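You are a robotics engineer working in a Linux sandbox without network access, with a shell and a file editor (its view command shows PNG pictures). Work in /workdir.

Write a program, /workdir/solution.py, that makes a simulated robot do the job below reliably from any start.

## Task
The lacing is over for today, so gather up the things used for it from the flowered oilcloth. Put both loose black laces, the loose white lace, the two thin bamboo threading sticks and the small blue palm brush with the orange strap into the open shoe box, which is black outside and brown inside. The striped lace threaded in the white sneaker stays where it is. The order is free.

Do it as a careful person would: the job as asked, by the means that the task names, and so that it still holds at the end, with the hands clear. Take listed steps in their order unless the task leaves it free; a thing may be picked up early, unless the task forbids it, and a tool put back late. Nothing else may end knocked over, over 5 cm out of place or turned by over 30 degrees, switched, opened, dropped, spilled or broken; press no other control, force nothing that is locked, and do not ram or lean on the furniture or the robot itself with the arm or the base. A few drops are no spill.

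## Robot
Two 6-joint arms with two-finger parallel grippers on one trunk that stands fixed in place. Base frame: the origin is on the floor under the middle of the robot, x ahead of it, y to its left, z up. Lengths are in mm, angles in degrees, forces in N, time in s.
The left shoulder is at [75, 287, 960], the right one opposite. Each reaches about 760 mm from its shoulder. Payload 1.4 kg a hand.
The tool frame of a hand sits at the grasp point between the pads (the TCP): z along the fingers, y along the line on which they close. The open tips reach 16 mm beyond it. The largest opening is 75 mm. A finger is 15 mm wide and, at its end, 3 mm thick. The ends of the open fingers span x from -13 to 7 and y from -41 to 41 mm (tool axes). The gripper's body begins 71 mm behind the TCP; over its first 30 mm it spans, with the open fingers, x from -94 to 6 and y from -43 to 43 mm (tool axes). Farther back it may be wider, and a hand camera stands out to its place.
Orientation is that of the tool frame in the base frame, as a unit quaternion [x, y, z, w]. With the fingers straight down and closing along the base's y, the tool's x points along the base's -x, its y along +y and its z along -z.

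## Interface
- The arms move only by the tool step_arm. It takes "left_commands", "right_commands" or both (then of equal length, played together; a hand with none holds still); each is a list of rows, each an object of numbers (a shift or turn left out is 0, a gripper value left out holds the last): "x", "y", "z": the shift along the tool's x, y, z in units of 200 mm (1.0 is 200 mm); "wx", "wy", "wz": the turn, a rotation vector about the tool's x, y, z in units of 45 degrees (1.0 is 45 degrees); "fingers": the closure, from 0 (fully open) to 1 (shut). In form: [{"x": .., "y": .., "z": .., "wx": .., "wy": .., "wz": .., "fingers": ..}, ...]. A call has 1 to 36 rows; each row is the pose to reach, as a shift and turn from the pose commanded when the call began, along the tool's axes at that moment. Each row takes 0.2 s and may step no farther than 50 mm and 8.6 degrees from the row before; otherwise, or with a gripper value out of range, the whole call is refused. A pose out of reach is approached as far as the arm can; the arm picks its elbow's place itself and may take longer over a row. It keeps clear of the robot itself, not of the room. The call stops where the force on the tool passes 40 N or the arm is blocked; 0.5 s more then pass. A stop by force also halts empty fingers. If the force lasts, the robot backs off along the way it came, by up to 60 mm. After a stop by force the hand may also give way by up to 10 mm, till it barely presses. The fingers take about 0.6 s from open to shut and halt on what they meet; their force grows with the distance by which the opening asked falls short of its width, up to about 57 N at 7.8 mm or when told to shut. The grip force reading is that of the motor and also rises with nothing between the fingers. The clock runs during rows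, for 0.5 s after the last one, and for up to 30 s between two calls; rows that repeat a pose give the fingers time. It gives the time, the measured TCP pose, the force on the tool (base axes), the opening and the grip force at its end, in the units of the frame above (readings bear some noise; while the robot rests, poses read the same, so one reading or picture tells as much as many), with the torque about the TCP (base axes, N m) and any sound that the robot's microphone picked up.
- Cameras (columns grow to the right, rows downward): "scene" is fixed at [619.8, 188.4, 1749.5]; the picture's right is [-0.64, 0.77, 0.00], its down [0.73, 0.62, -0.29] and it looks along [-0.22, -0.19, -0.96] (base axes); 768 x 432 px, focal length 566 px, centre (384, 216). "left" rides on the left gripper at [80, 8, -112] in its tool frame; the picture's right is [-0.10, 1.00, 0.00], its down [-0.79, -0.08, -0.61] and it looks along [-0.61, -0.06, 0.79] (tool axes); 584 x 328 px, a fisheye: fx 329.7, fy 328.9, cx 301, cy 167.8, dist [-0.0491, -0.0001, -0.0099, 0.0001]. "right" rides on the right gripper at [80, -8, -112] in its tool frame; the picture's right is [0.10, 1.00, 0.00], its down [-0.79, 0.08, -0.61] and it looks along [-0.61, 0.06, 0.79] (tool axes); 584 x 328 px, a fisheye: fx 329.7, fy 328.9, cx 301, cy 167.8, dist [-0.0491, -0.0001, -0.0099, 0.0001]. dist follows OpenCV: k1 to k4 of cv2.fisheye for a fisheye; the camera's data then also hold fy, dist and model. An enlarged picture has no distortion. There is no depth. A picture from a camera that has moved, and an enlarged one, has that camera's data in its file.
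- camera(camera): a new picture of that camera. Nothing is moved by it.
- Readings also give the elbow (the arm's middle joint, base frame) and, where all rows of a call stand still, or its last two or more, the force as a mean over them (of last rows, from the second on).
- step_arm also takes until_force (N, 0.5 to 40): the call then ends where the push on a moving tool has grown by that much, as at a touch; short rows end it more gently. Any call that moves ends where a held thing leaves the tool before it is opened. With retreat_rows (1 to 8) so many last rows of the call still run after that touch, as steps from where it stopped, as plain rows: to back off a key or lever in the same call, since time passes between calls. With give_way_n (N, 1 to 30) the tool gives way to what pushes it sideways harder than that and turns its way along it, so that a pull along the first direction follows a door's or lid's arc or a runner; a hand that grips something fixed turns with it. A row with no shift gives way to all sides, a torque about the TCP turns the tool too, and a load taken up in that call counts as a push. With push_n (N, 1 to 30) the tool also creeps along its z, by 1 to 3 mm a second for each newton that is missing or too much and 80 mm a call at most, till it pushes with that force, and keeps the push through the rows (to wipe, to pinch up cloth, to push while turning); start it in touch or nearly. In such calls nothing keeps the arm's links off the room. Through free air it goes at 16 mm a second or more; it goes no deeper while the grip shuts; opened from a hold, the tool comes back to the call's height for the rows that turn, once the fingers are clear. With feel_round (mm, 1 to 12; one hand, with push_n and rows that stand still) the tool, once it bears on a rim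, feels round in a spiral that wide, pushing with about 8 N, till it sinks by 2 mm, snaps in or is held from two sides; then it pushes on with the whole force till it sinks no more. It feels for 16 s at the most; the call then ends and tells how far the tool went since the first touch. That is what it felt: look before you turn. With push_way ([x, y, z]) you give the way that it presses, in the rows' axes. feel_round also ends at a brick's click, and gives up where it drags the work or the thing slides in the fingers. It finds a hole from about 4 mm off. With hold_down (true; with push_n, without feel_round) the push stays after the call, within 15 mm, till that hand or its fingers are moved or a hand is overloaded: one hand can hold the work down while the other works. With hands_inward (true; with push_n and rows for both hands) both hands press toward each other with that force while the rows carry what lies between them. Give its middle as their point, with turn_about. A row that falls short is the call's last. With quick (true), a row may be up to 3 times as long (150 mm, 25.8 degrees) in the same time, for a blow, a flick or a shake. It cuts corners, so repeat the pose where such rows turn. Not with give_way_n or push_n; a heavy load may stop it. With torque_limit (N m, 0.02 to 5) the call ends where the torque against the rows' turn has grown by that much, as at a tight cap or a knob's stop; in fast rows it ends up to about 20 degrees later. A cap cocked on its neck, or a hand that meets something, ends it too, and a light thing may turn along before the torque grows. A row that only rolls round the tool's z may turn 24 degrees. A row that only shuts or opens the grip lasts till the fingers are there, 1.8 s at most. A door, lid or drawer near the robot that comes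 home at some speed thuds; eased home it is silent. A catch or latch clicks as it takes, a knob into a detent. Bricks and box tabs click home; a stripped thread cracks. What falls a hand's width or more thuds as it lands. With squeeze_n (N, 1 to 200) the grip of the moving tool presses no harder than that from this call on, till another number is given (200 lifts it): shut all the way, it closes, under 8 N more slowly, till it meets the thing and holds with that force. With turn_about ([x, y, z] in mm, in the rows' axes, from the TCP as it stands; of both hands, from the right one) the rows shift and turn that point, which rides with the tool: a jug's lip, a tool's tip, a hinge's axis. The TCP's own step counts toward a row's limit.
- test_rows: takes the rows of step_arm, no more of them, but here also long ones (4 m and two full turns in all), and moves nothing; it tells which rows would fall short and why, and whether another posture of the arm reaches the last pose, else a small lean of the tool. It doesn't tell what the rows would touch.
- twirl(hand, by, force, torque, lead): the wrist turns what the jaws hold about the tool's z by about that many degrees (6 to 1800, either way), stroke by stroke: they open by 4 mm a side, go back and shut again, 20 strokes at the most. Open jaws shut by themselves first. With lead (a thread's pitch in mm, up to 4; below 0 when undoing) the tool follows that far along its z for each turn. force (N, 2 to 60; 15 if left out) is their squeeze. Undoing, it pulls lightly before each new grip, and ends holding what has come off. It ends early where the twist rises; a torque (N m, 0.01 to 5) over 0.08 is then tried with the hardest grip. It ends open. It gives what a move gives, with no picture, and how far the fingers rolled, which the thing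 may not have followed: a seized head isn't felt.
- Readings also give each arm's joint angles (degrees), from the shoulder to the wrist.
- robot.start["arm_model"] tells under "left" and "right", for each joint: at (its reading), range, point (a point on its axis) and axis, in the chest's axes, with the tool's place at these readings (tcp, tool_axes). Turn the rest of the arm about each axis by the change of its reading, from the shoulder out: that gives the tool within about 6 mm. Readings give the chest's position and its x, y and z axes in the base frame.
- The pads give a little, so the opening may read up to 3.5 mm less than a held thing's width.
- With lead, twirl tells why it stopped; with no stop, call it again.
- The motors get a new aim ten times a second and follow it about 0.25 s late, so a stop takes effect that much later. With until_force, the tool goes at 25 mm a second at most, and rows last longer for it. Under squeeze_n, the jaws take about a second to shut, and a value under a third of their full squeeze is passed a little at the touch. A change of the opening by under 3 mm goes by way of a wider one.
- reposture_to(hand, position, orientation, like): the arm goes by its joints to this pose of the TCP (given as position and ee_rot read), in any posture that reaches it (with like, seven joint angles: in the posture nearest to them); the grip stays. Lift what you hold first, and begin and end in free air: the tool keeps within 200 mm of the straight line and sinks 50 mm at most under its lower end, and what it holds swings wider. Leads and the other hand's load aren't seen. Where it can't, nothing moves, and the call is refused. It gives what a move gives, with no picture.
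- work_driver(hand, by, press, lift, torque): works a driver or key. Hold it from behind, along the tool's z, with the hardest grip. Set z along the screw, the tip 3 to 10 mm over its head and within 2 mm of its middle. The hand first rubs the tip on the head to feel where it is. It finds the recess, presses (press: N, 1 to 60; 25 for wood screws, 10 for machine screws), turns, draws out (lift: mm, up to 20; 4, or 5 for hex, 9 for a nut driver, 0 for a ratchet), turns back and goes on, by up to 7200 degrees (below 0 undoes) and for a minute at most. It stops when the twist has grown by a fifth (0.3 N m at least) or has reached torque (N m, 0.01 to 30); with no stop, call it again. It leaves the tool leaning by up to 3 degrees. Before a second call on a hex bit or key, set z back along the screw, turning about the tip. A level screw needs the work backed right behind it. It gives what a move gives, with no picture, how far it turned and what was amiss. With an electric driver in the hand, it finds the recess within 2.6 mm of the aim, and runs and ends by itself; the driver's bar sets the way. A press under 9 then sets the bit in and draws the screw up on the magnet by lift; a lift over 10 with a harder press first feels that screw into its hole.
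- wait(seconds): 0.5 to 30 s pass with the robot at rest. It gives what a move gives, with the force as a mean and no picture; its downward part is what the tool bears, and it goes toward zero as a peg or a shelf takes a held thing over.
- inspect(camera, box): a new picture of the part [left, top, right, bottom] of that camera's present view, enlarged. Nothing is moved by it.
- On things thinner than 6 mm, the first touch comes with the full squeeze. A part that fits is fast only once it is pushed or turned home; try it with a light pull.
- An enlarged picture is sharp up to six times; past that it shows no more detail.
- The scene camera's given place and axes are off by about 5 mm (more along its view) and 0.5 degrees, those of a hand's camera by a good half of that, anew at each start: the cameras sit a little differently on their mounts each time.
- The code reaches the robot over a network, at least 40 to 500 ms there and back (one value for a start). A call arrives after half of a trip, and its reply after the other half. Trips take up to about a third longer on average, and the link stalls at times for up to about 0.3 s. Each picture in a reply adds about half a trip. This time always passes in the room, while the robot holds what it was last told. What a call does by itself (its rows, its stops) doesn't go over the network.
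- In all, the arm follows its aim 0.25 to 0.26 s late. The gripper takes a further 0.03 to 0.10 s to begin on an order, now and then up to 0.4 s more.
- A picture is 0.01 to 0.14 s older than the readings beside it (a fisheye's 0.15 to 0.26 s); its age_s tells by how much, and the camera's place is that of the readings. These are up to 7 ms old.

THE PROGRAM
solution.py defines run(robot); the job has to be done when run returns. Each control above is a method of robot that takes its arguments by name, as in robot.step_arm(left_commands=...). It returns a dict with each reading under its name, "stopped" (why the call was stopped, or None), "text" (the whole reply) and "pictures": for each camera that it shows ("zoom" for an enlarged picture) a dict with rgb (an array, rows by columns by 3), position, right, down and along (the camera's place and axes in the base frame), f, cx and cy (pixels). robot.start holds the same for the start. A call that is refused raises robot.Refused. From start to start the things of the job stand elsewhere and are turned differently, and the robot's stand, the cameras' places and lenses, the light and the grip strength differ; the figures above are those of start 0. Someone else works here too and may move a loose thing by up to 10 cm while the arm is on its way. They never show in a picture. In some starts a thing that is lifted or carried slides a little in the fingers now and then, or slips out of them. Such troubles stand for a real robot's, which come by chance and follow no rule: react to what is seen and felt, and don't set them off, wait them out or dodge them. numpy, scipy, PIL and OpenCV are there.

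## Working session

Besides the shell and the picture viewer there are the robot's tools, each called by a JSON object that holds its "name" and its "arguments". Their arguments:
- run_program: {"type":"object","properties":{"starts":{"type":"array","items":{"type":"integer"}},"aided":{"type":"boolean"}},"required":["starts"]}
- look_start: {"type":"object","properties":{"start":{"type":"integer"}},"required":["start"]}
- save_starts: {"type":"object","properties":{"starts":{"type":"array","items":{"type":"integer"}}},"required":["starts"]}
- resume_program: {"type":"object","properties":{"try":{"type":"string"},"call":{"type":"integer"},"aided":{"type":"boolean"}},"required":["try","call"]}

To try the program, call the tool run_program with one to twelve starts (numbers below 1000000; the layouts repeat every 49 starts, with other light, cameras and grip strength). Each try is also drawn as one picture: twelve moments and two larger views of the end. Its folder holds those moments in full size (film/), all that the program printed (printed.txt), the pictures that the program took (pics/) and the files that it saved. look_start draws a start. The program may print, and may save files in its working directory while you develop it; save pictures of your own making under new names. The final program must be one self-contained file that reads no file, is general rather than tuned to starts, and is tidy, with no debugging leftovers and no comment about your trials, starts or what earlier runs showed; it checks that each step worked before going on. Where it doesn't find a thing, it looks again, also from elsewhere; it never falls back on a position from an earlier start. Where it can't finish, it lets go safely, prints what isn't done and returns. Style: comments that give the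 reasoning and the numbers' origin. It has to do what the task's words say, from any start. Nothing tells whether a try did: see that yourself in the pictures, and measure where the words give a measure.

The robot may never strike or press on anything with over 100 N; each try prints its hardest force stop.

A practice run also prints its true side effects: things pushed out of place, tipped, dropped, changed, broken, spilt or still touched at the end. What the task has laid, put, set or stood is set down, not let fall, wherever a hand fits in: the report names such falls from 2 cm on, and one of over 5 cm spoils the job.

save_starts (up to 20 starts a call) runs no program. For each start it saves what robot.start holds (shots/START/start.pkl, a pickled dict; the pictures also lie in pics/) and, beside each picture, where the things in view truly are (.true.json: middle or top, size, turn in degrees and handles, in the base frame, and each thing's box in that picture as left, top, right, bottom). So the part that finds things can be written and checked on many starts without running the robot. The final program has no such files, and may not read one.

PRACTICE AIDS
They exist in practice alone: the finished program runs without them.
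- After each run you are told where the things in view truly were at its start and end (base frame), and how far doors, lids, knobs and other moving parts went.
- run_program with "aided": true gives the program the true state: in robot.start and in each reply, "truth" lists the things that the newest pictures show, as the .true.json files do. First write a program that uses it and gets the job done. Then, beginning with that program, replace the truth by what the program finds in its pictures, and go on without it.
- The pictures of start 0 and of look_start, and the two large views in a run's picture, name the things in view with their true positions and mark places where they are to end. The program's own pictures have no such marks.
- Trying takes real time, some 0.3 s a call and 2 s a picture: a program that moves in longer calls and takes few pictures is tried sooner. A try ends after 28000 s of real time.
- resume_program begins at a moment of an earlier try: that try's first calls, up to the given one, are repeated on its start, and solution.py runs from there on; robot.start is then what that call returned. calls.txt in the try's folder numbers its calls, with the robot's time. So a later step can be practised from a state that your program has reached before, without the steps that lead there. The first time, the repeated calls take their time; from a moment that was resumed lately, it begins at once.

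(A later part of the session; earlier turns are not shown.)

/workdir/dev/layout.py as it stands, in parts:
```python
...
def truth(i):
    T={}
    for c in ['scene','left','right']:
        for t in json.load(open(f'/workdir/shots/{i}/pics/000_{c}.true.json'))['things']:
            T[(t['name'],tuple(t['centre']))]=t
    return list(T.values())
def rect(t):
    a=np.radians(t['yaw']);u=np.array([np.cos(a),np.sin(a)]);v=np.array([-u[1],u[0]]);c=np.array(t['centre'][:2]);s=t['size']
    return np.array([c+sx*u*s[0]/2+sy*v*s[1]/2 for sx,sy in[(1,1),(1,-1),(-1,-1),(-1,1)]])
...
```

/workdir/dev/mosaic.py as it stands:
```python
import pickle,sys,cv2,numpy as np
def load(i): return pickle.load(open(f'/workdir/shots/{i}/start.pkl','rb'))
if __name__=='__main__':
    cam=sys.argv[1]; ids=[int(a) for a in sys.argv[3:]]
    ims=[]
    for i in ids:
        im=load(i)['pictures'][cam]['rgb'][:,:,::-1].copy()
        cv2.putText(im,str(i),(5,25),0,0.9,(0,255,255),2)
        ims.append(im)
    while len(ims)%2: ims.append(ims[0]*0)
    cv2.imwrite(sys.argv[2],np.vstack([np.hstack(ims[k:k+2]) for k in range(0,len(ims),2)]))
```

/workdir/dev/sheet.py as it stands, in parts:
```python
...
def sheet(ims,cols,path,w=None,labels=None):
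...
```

View /workdir/v/a.png

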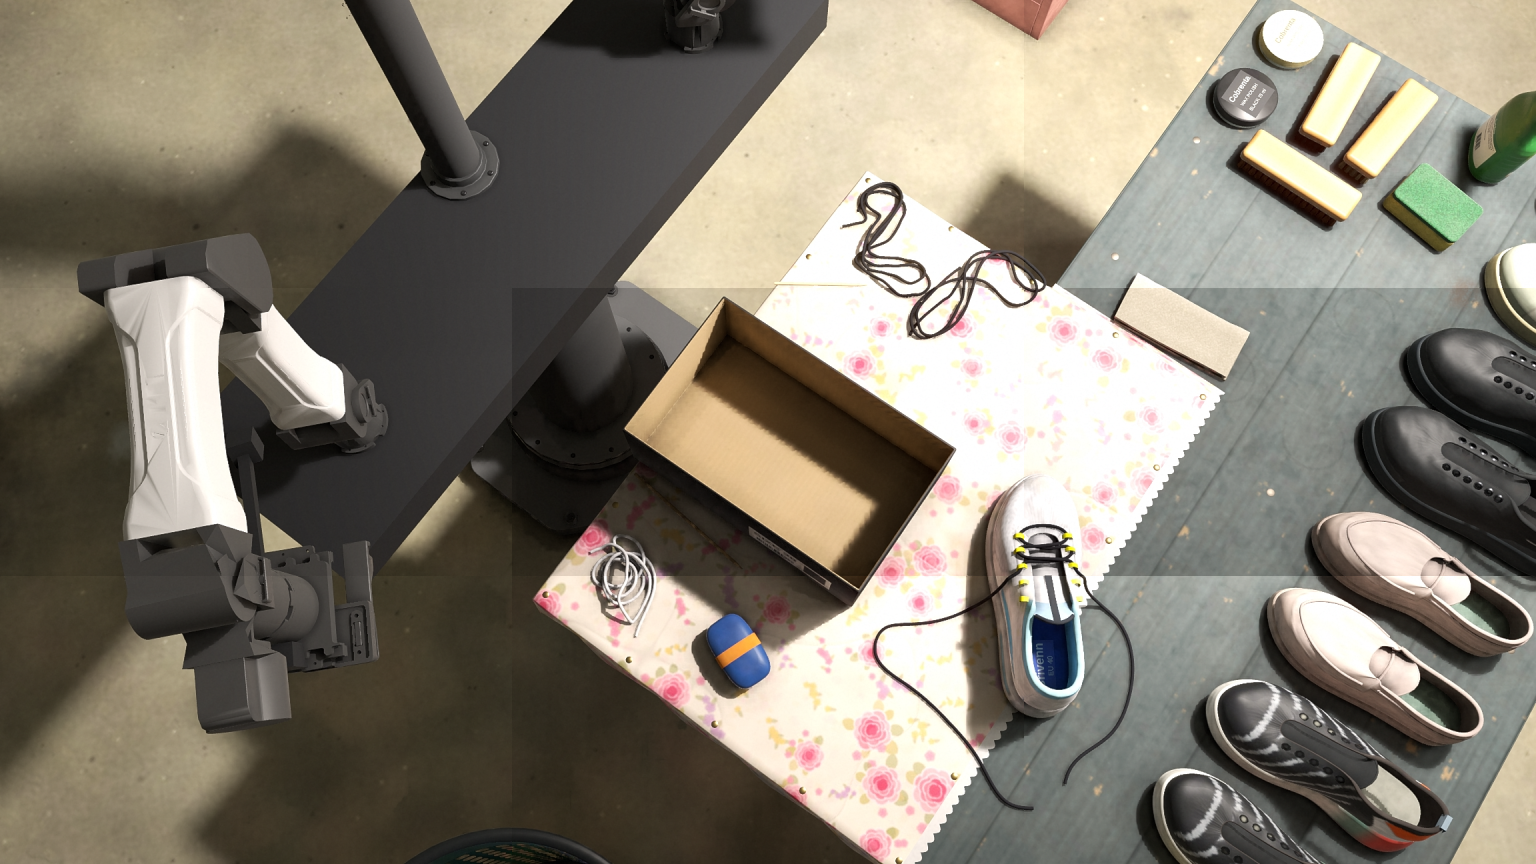

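View /workdir/v/b.png

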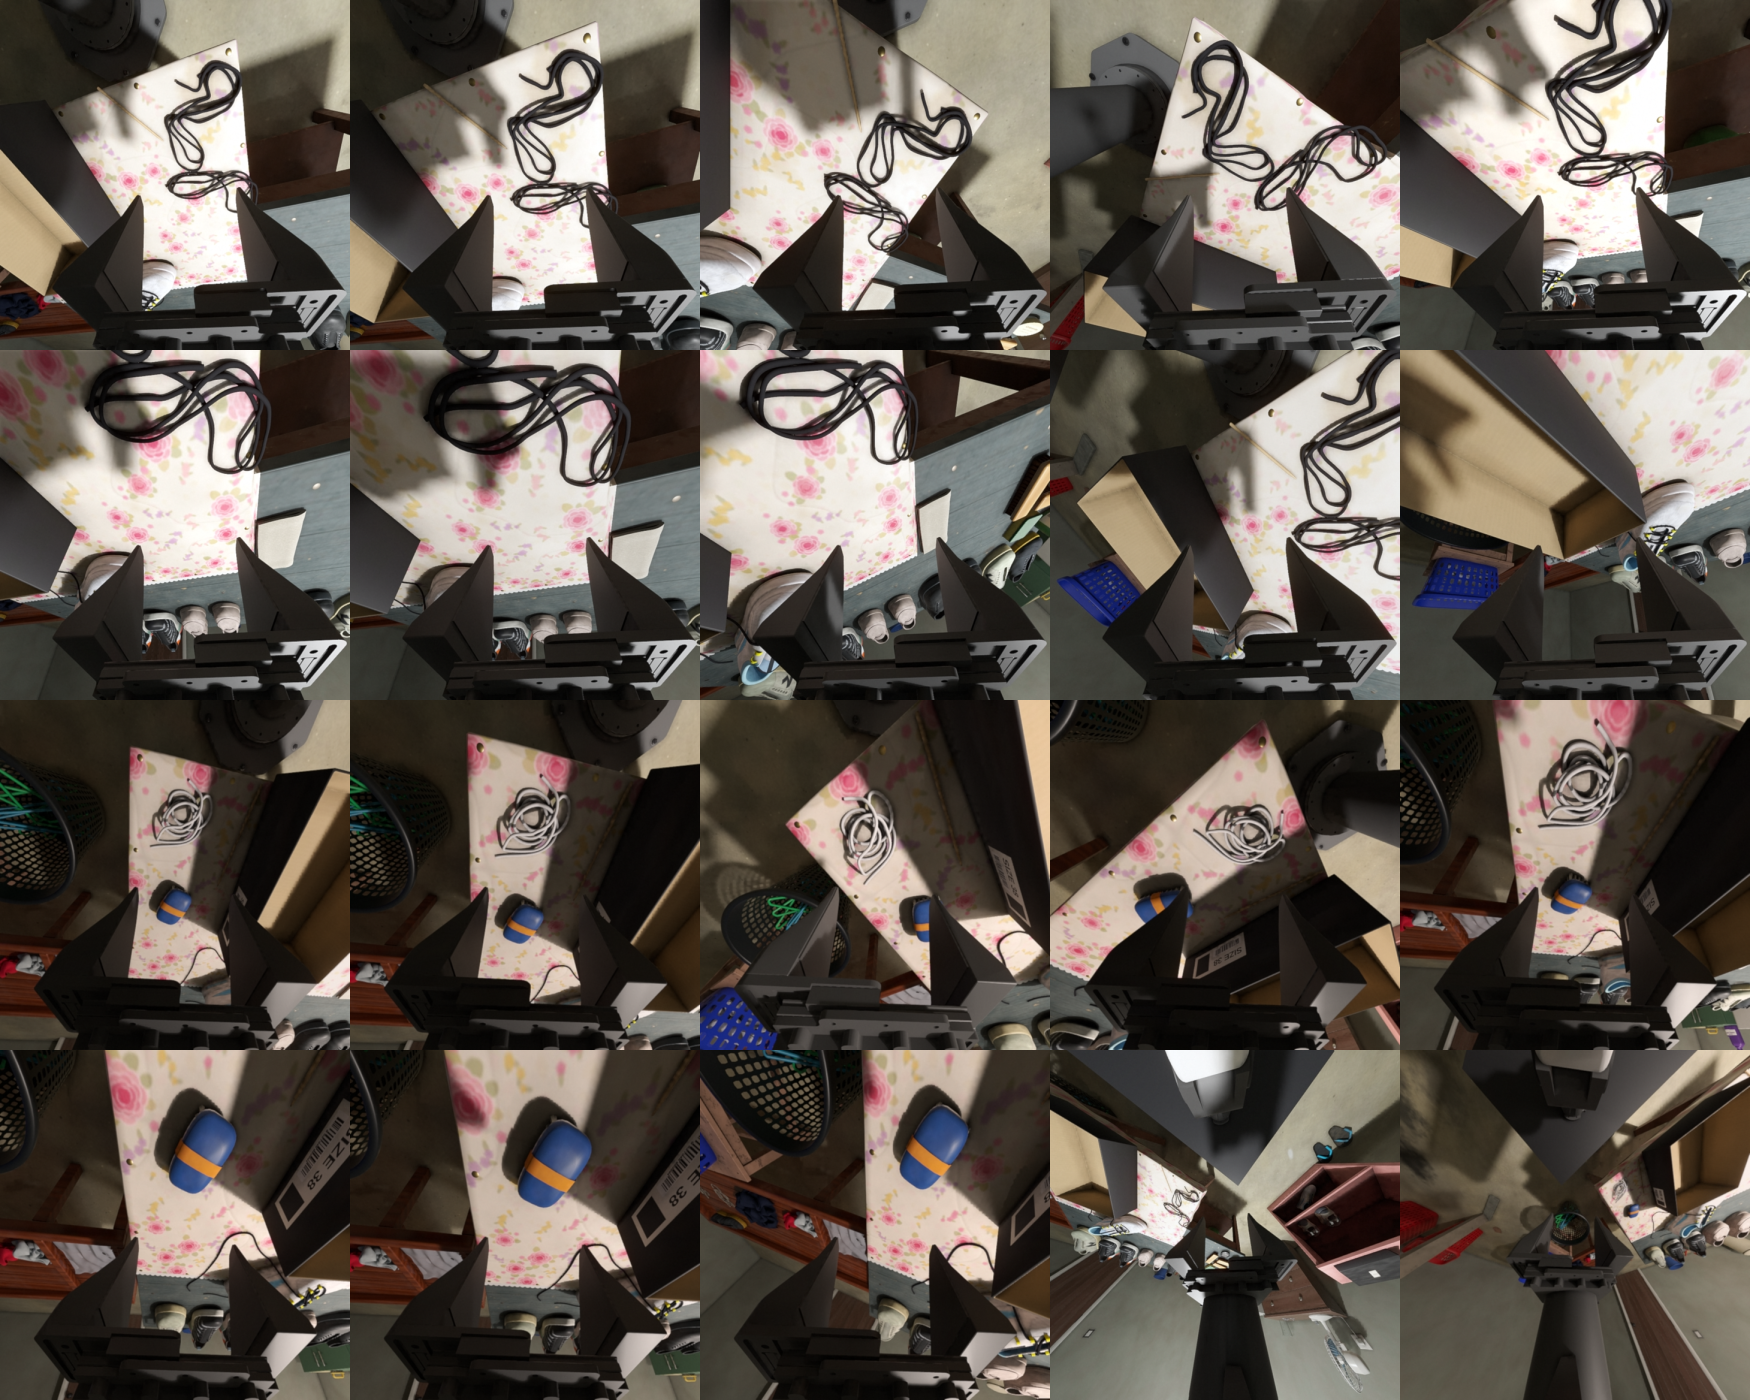

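```bash
cd /workdir; cat > dev/loc0.py <<'E'
import sys;sys.path.insert(0,'/workdir/dev')
from base import *;from sheet import sheet
from scipy.optimize import least_squares
TZ=720.
X0,X1,Y0,Y1=150,950,-500,500
GX,GY=np.meshgrid(np.arange(X0,X1,dtype=np.float32),np.arange(Y0,Y1,dtype=np.float32),indexing='ij')
class Cam:
    def __init__(s,p):
        s.rgb=p['rgb'];s.t=np.array(p['position'],float)
        s.R=Rot.from_matrix(np.c_[p['right'],p['down'],p['along']]).as_matrix();s.f=p['f'];s.c=np.array([p['cx'],p['cy']])-0.5
    def proj(s,P):
        d=(P-s.t)@s.R;return s.c+s.f*d[...,:2]/np.maximum(d[...,2:],1e-3)
    def H(s,z):
        K=np.array([[s.f,0,s.c[0]],[0,s.f,s.c[1]],[0,0,1]])
        return K@s.R.T@np.c_[[0,1,0],[1,0,0],np.array([X0,Y0,z])-s.t]
    def top(s,im,z=TZ):
        return cv2.warpPerspective(im,s.H(z),(Y1-Y0,X1-X0),flags=cv2.INTER_LINEAR|cv2.WARP_INVERSE_MAP)
    def valid(s,z=TZ,m=None):
        v=s.top(np.ones(s.rgb.shape[:2],np.float32) if m is None else m.astype(np.float32),z)>0.99
        a=s.R[:,2];return v&((GX-s.t[0])*a[0]+(GY-s.t[1])*a[1]+(z-s.t[2])*a[2]>0)
def chroma(rgb):
    l=np.log(cv2.GaussianBlur(rgb.astype(np.float32),(0,0),0.8)+10)
    return np.dstack([l[...,0]-l[...,1],l[...,1]-l[...,2]])
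def band(c,v):
    v=v.astype(np.float32)[...,None]
    g=lambda a,s:cv2.GaussianBlur(a,(0,0),s).reshape(a.shape)
    return (g(c*v,1.0)/(g(v,1.0)+1e-3)-g(c*v,6)/(g(v,6)+1e-3))*v
def make_map(tiles):
    acc=0;w=0;rgb=0
    for t in tiles:
        c=Cam(t);v=c.valid();acc=acc+c.top(chroma(c.rgb))*v[...,None];w=w+v;rgb=rgb+c.top(c.rgb.astype(np.float32))*v[...,None]
    d=np.maximum(w,1)[...,None].astype(np.float32)
    return band((acc/d).astype(np.float32),cv2.morphologyEx((w>0).astype(np.uint8),cv2.MORPH_CLOSE,np.ones((3,3)))*(w>0)),(rgb/d).astype(np.uint8)
def locate(pic,M,tcp):
    cam=Cam(pic);t0=cam.t.copy();R0=cam.R.copy();ch=chroma(cam.rgb);x=np.zeros(6)
    def setp(x):
        Q=Rot.from_rotvec(x[3:],degrees=True).as_matrix();cam.R=Q@R0;cam.t=tcp+x[:3]+Q@(t0-tcp)
    for it,S in enumerate((36,10,4)):
        setp(x);v=cam.valid()&(np.hypot(GX-cam.t[0],GY-cam.t[1])<1.6*(cam.t[2]-TZ));I=band(cam.top(ch),v)
        P=[];Q=[];h=18
        for i in range(60,X1-X0-60,14):
            for j in range(60,Y1-Y0-60,14):
                if not v[i,j] or v[i-h:i+h+1,j-h:j+h+1].mean()<.9: continue
                T=I[i-h:i+h+1,j-h:j+h+1]
                if T.std()<0.006: continue
                r=cv2.matchTemplate(M[i-h-S:i+h+S+1,j-h-S:j+h+S+1],T,cv2.TM_CCOEFF_NORMED)
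                a,b=np.unravel_index(r.argmax(),r.shape)
                if r[a,b]<0.55 or min(a,b)==0 or max(a,b)==2*S: continue
                da=.5*(r[a-1,b]-r[a+1,b])/(r[a-1,b]-2*r[a,b]+r[a+1,b]-1e-9);db=.5*(r[a,b-1]-r[a,b+1])/(r[a,b-1]-2*r[a,b]+r[a,b+1]-1e-9)
                P.append([X0+i,Y0+j,TZ]);Q.append([X0+i+a-S+da,Y0+j+b-S+db])
        if len(P)<6: return None
        P=np.array(P,float);Q=np.array(Q);rays=(P-cam.t)@cam.R
        def res(x):
            setp(x);d=rays@cam.R.T;return (cam.t+d*((TZ-cam.t[2])/d[:,2:]))[:,:2]-Q
        for fs in ((8,3,1) if it==0 else (2,.7)):
            sol=least_squares(lambda x:np.r_[res(x).ravel(),x/np.array([30,30,30,20,20,20])],x,loss='cauchy',f_scale=fs);x=sol.x
        e=np.linalg.norm(res(x),axis=1)
    return x,len(P),(e<1.2).sum(),np.median(e),np.sqrt(np.diag(np.linalg.inv(sol.jac.T@sol.jac)))*0.7
if __name__=='__main__':
  np.set_printoptions(precision=1,suppress=True,linewidth=200)
  for run in sys.argv[1:]:
    log=pickle.load(open(f'/workdir/runs/{run}/log.pkl','rb'))
    M,rgb=make_map([r['pictures']['zoom'] for r in log if r.get('tag')=='tile'])
    sheet([rgb,np.clip(128+M[...,0]*1000,0,255).astype(np.uint8)],2,'/workdir/v/a.png',w=800)
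    for r in log:
        if 'cmd' in r: last=r
        if r.get('tag')=='hand':
            s=last['cmd'][0];t=time.time()
            print(s,last['cmd'][1],np.array(last[s+'_joint angles']),locate(r['pictures']['zoom'],M,np.array(last[s+'_position'])),round(time.time()-t,1))
E
python3 dev/loc0.py 007_start2 007_start13 | sed 's/array//g; s/np.int64//g; s/np.float64(\(.....\)[0-9]*)/\1/g'
```

```text
left [400. 250. 920.] [ 8.1 25.2  0.  86.8 67.5 89.9  0.6] (([-4.4, -8.8, -6.5, -1.7,  2.2, -2.9]), 512, (422), 0.549, ([0.1, 0.2, 0.2, 0. , 0. , 0. ])) 2.2
left [400. 250. 860.] [ 8.3 28.5  0.  95.2 55.2 89.9  0.7] (([-4.5, -8.4, -6. , -1.6,  2.3, -2.9]), 376, (312), 0.502, ([0.1, 0.2, 0.2, 0.1, 0. , 0. ])) 1.7
left [400. 250. 860.] [ 3.8 28.1  0.  98.  54.4 90.1 40. ] (([-5.6, -9.1, -5.9, -1.8,  2.1, -3.2]), 372, (276), 0.579, ([0.1, 0.1, 0.2, 0. , 0. , 0. ])) 1.5
left [400. 250. 860.] [ 12.9  28.4   0.   97.4  54.9  90.  -39.9] (([ -5.1, -10.2,  -8. ,  -1.5,   2.5,  -2.8]), 253, (197), 0.572, ([0.1, 0.2, 0.2, 0.1, 0. , 0. ])) 1.6
left [400. 250. 860.] [  8.5  13.5   0.  118.2  28.8  89.7  -0.3] (([ -3.8, -10.6,  -9.2,  -0.5,   2.1,  -3.7]), 240, (195), 0.508, ([0.2, 0.2, 0.2, 0.1, 0.1, 0. ])) 1.1
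left [540. 260. 860.] [ 4.9 40.3  0.  76.7 42.3 89.8 -0.3] (([ -4. , -10.5,  -8.2,  -0.4,   2.4,  -3.8]), 350, (288), 0.347, ([0.1, 0.2, 0.2, 0. , 0.1, 0. ])) 1.1
left [540. 260. 830.] [ 5.  42.5  0.  79.5 37.3 89.8 -0.2] (([ -4.1, -10.1,  -8.2,  -0.5,   2.5,  -3.7]), 276, (236), 0.390, ([0.1, 0.2, 0.1, 0.1, 0.1, 0. ])) 0.9
left [540. 230. 880.] [ 16.5  45.1   0.   66.6  51.6 117.    8.6] (([-3.3, -3.8, -9.3,  0. ,  4.2, -3.2]), 382, (311), 0.440, ([0.1, 0.2, 0.2, 0. , 0. , 0. ])) 1.2
left [400. 200. 900.] [  6.7  33.4   0.   83.7  67.7  65.9 -10.5] (([ -3.1, -12.5,  -4.4,  -1.9,   0.8,  -2.7]), 267, (218), 0.579, ([0.2, 0.3, 0.2, 0.1, 0.1, 0. ])) 1.8
left [450.  50. 950.] [32.3 20.8  0.  92.  33.5 89.6 -0.2] (([ -2.6,  -7.9, -17.2,   2.8,   1.3,  -3.7]), 156, (102), 0.865, ([0.3, 0.7, 0.5, 0.1, 0.1, 0.1])) 1.0
left [400. 250. 920.] [ 8.5 25.7  0.  86.8 67.  89.7  0.2] (([-4.3, -9.3, -6.8, -1.7,  2.1, -3.1]), 505, (406), 0.570, ([0.1, 0.2, 0.2, 0.1, 0. , 0. ])) 2.3
right [ 400. -250.  920.] [ 8.3 26.2  0.  84.9 68.8 89.8  0.2] (([-5.1, -6.8, -4.5,  1.1,  2.4, -2.7]), 586, (465), 0.484, ([0.1, 0.2, 0.2, 0. , 0. , 0. ])) 2.5
right [ 400. -250.  860.] [ 8.3 29.2  0.  94.1 56.  89.8  0.2] (([-5.3, -8.7, -3.8,  1.3,  2.6, -2.6]), 422, (347), 0.331, ([0.1, 0.2, 0.2, 0.1, 0. , 0. ])) 1.9
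right [ 400. -250.  860.] [ 3.8 28.4  0.  97.4 54.9 90.  40.1] (([-3.5, -7.8, -3.4,  1.6,  2.3, -2.3]), 353, (307), 0.268, ([0.1, 0.2, 0.1, 0.1, 0. , 0. ])) 1.6
right [ 400. -250.  860.] [ 13.   28.2   0.   97.9  54.5  89.9 -39.8] (([-7.8, -9.6, -5.5,  0.8,  2.8, -2.6]), 346, (317), 0.301, ([0.1, 0.2, 0.1, 0.1, 0. , 0. ])) 1.9
right [ 400. -250.  860.] [  8.5  13.4   0.  118.3  28.9  89.6  -0.4] (([-6.3, -7.3, -7.1,  1.8,  2.8, -1.5]), 246, (218), 0.280, ([0.1, 0.2, 0.2, 0.1, 0.1, 0. ])) 1.2
right [ 540. -260.  860.] [ 4.8 40.7  0.  75.2 43.5 89.8 -0.5] (([-5.6, -6.9, -6.7,  1.9,  2.9, -1.4]), 274, (252), 0.237, ([0.1, 0.2, 0.2, 0.1, 0. , 0. ])) 1.2
right [ 540. -260.  830.] [ 4.9 42.9  0.  78.1 38.6 89.8 -0.4] (([-5.7, -8.2, -6.5,  2. ,  2.9, -1.4]), 218, (205), 0.202, ([0.1, 0.2, 0.2, 0.1, 0.1, 0. ])) 1.0
right [ 540. -230.  880.] [ 16.6  45.    0.   66.6  51.9 117.3   8.4] (([ -3.9, -12.9,  -9.5,   1.4,   2.5,  -1.6]), 263, (252), 0.234, ([0.1, 0.2, 0.2, 0.1, 0.1, 0. ])) 1.1
right [ 400. -200.  900.] [  6.6  33.7   0.   83.6  67.4  65.7 -10.6] (([-3.5, -4.7, -2.3,  0.2,  3. , -2.3]), 329, (229), 0.585, ([0.2, 0.2, 0.2, 0.1, 0. , 0. ])) 2.0
right [450. -50. 950.] [32.5 20.9  0.  91.  33.9 89.7  0. ] (([ -4.2, -14.6, -13. ,  -0. ,   3.6,  -0.9]), 184, (133), 0.515, ([0.2, 0.3, 0.2, 0. , 0.1, 0. ])) 1.0
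right [ 400. -250.  920.] [ 8.5 25.5  0.  86.9 67.2 89.7  0.5] (([-5. , -5.1, -4.4,  1. ,  2.3, -2.5]), 577, (450), 0.536, ([0.1, 0.2, 0.2, 0.1, 0. , 0. ])) 2.5
left [400. 250. 920.] [ 8.4 25.7  0.  86.1 68.  90.   0.5] (([-2.4,  2.6, -1.6, -0.3,  0.6,  0.8]), 541, (422), 0.469, ([0.1, 0.2, 0.2, 0. , 0. , 0. ])) 2.6
left [400. 250. 860.] [ 8.3 29.3  0.  94.4 55.6 90.   0.2] (([-2.6,  1.7, -1.6, -0.4,  0.6,  0.6]), 365, (300), 0.423, ([0.1, 0.2, 0.2, 0.1, 0. , 0. ])) 1.9
left [400. 250. 860.] [ 3.7 28.6  0.  97.5 54.7 90.  40. ] (([ 0.3,  5.1, -2.5, -0.6,  0.5,  0.5]), 342, (260), 0.363, ([0.1, 0.2, 0.2, 0.1, 0. , 0. ])) 1.5
left [400. 250. 860.] [ 12.8  28.6   0.   97.4  54.9  90.  -39.7] (([-6.8,  3.6, -1.8, -0.3,  0.6,  0.9]), 303, (246), 0.459, ([0.1, 0.2, 0.2, 0. , 0. , 0. ])) 2.0
left [400. 250. 860.] [  8.6  13.5   0.  118.2  28.6  89.9  -0.1] (([-3.5,  1.8, -1.4, -0.6,  0.7,  0.2]), 241, (203), 0.483, ([0.2, 0.2, 0.3, 0.1, 0.1, 0. ])) 1.2
left [540. 260. 860.] [ 4.9 40.8  0.  75.6 43.2 90.  -0.1] (([-3.4,  1.6, -0.9, -0.6,  1.1,  0.1]), 416, (369), 0.249, ([0.1, 0.1, 0.1, 0. , 0. , 0. ])) 1.1
left [540. 260. 830.] [ 4.8 42.7  0.  79.3 37.4 90.  -0.1] (([-3.5,  1.8, -1. , -0.7,  1.1,  0.1]), 313, (268), 0.231, ([0.1, 0.1, 0.2, 0. , 0.1, 0. ])) 0.9
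left [540. 230. 880.] [ 16.7  45.3   0.   66.3  51.9 117.3   8.5] (([-2.2,  4.9, -4.6, -0.5,  0.9,  0.5]), 386, (325), 0.246, ([0.1, 0.2, 0.2, 0. , 0. , 0. ])) 1.1
left [400. 200. 900.] [  6.8  33.9   0.   83.5  67.6  65.8 -10.2] (([-2.3,  1.3,  0.3,  0. ,  0.6,  0.5]), 336, (257), 0.501, ([0.2, 0.2, 0.2, 0.1, 0.1, 0. ])) 2.0
left [450.  50. 950.] [32.7 20.3  0.  92.2 33.3 90.   0. ] (([-7.2,  6.3, -4.2,  0.2,  1. ,  0. ]), 259, (202), 0.583, ([0.2, 0.4, 0.3, 0.1, 0.1, 0. ])) 1.3
left [400. 250. 920.] [ 8.4 25.7  0.  86.  68.2 89.8  0.1] (([-2.5,  1.7, -1.6, -0.4,  0.6,  0.6]), 543, (429), 0.445, ([0.1, 0.2, 0.2, 0. , 0. , 0. ])) 2.6
right [ 400. -250.  920.] [ 8.4 26.   0.  85.9 68.2 89.6  0.2] (([-6.8,  8.9,  1.3, -0.8, -1. , -0.7]), 572, (408), 0.422, ([0.1, 0.2, 0.1, 0. , 0. , 0. ])) 2.4
right [ 400. -250.  860.] [ 8.2 29.6  0.  93.1 56.6 89.7 -0.1] (([-6.7,  9.9,  2.3, -0.6, -0.9, -0.5]), 413, (321), 0.388, ([0.1, 0.2, 0.1, 0. , 0. , 0. ])) 1.8
right [ 400. -250.  860.] [ 3.7 28.6  0.  97.2 54.9 89.9 40. ] (([-6.6, 10.4,  1.8, -0.9, -0.9, -0.4]), 364, (295), 0.374, ([0.1, 0.1, 0.2, 0. , 0. , 0. ])) 1.5
right [ 400. -250.  860.] [ 13.   28.3   0.   97.6  54.8  89.7 -39.9] (([-6.5,  8. ,  2.4, -0.6, -0.9, -0.6]), 399, (340), 0.280, ([0.1, 0.2, 0.1, 0.1, 0. , 0. ])) 1.9
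right [ 400. -250.  860.] [  8.5  13.4   0.  118.   29.1  89.6  -0.3] (([-9.4,  9.8,  2.3, -0.4, -0.7, -0.6]), 249, (195), 0.350, ([0.2, 0.2, 0.2, 0.1, 0.1, 0. ])) 1.1
right [ 540. -260.  860.] [ 5.1 40.8  0.  76.1 42.4 89.8 -0.1] (([-10.2,  11.5,   2. ,  -0.4,  -0.6,  -0.8]), 372, (348), 0.237, ([0.1, 0.1, 0.2, 0. , 0. , 0. ])) 1.1
right [ 540. -260.  830.] [ 5.  42.6  0.  79.3 37.3 89.8 -0.1] (([-10.5,  11.7,   2.6,  -0.5,  -0.6,  -0.8]), 285, (277), 0.204, ([0.1, 0.1, 0.2, 0. , 0.1, 0. ])) 0.9
right [ 540. -230.  880.] [ 16.7  45.3   0.   66.5  51.4 117.    8.7] (([-10.1,  11.3,   2.4,  -0.3,  -1.1,  -0.7]), 356, (340), 0.189, ([0.1, 0.2, 0.2, 0. , 0. , 0. ])) 1.1
right [ 400. -200.  900.] [  6.8  33.8   0.   83.4  67.6  65.6 -10.6] (([-5.5,  7.9, -0.5, -1.3, -0.6, -0.3]), 373, (269), 0.413, ([0.1, 0.1, 0.1, 0. , 0. , 0. ])) 1.9
right [450. -50. 950.] [32.6 21.4  0.  90.2 34.3 89.7  0. ] (([-11.3,   4.3,  -2.7,  -0.1,  -1.2,  -0.8]), 216, (152), 0.623, ([0.3, 0.4, 0.4, 0. , 0.1, 0.1])) 1.1
right [ 400. -250.  920.] [ 8.7 26.3  0.  84.9 68.5 89.9  0.7] (([-6.4,  9.2,  1.1, -0.6, -1. , -0.6]), 568, (416), 0.438, ([0.1, 0.2, 0.1, 0. , 0. , 0. ])) 2.4
```

```bash
cd /workdir
cat > dev/t1.py <<'E'
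import sys;sys.path.insert(0,'/workdir/dev')
from loc0 import *
from layout import truth,rect
from mosaic import load
ims=[]
for i in range(0,40,2):
    c=Cam(load(i)['pictures']['scene']);T=truth(i);b=[t for t in T if t['name']=='shoe box'][0]
    ch=chroma(c.rgb);top=c.top(ch,836)
    m=np.zeros(GX.shape,np.uint8);cv2.fillConvexPoly(m,(rect(b)-[X0,Y0])[:,::-1].astype(np.int32),1)
    ins=cv2.erode(m,np.ones((31,31)))>0
    c720=c.top(ch);cl=(abs(GX-b['centre'][0]-200)<20)&(abs(GY-150)<40);fl=(abs(GX-230)<15)&(abs(GY-400)<30)
    print(i,'box',np.round(np.percentile(top[ins],[5,50,95],axis=0).T,2).tolist(),'cloth',np.round(np.median(c720[cl],0),2),'floor',np.round(np.median(c720[fl],0),2))
    v=np.dstack([top[...,0]*500+60,top[...,1]*400+60,top[...,0]*0]);ims.append(np.clip(v,0,255).astype(np.uint8)[:650,100:900])
sheet(ims,5,'/workdir/v/a.png',w=350)
E
python3 dev/t1.py | sed 's/\([0-9]\.[0-9][0-9]\)[0-9]*/\1/g'
```

```text
0 box [[0.17, 0.19, 0.35], [0.25, 0.29, 0.53]] cloth [0.12 0.06] floor [0.09 0.16]
2 box [[0.06, 0.25, 0.36], [0.06, 0.39, 0.59]] cloth [0. 0.] floor [0.07 0.14]
4 box [[0.12, 0.14, 0.3], [0.22, 0.25, 0.51]] cloth [ 0. -0.] floor [0.05 0.15]
6 box [[0.05, 0.08, 0.25], [0.2, 0.25, 0.49]] cloth [0.   0.02] floor [-0.03  0.11]
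8 box [[0.05, 0.07, 0.23], [0.2, 0.23, 0.49]] cloth [0. 0.] floor [-0.02  0.13]
10 box [[0.08, 0.2, 0.27], [0.2, 0.36, 0.49]] cloth [-0.    0.01] floor [-0.04 -0.02]
12 box [[0.14, 0.19, 0.33], [0.22, 0.29, 0.52]] cloth [0.06 0.05] floor [0.06 0.13]
14 box [[0.1, 0.12, 0.25], [0.2, 0.25, 0.47]] cloth [0. 0.] floor [0.02 0.06]
16 box [[0.07, 0.09, 0.27], [0.24, 0.29, 0.53]] cloth [-0.01  0.05] floor [-0.01  0.17]
18 box [[0.15, 0.17, 0.37], [0.25, 0.29, 0.55]] cloth [0.06 0.05] floor [0.06 0.14]
20 box [[0.11, 0.2, 0.32], [0.22, 0.33, 0.53]] cloth [0.01 0.01] floor [0.02 0.11]
22 box [[0.12, 0.14, 0.34], [0.2, 0.24, 0.52]] cloth [0.02 0.01] floor [0.05 0.11]
24 box [[0.11, 0.13, 0.28], [0.17, 0.2, 0.42]] cloth [0.04 0.02] floor [0. 0.]
26 box [[-0.05, 0.08, 0.23], [-0.04, 0.2, 0.43]] cloth [0.02 0.  ] floor [-0.02  0.08]
28 box [[0.12, 0.13, 0.27], [0.22, 0.26, 0.48]] cloth [0.04 0.04] floor [-0.01  0.  ]
30 box [[0.03, 0.13, 0.32], [0.05, 0.26, 0.53]] cloth [0. 0.] floor [0.05 0.15]
32 box [[0.03, 0.17, 0.32], [0.02, 0.28, 0.52]] cloth [0.13 0.05] floor [0.07 0.15]
34 box [[0.03, 0.04, 0.2], [0.15, 0.18, 0.42]] cloth [-0.04 -0.01] floor [-0.05  0.09]
36 box [[0.08, 0.1, 0.25], [0.17, 0.21, 0.44]] cloth [ 0.   -0.01] floor [-0.01  0.07]
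38 box [[0.03, 0.05, 0.2], [0.16, 0.2, 0.43]] cloth [0. 0.] floor [-0.07 -0.04]
```

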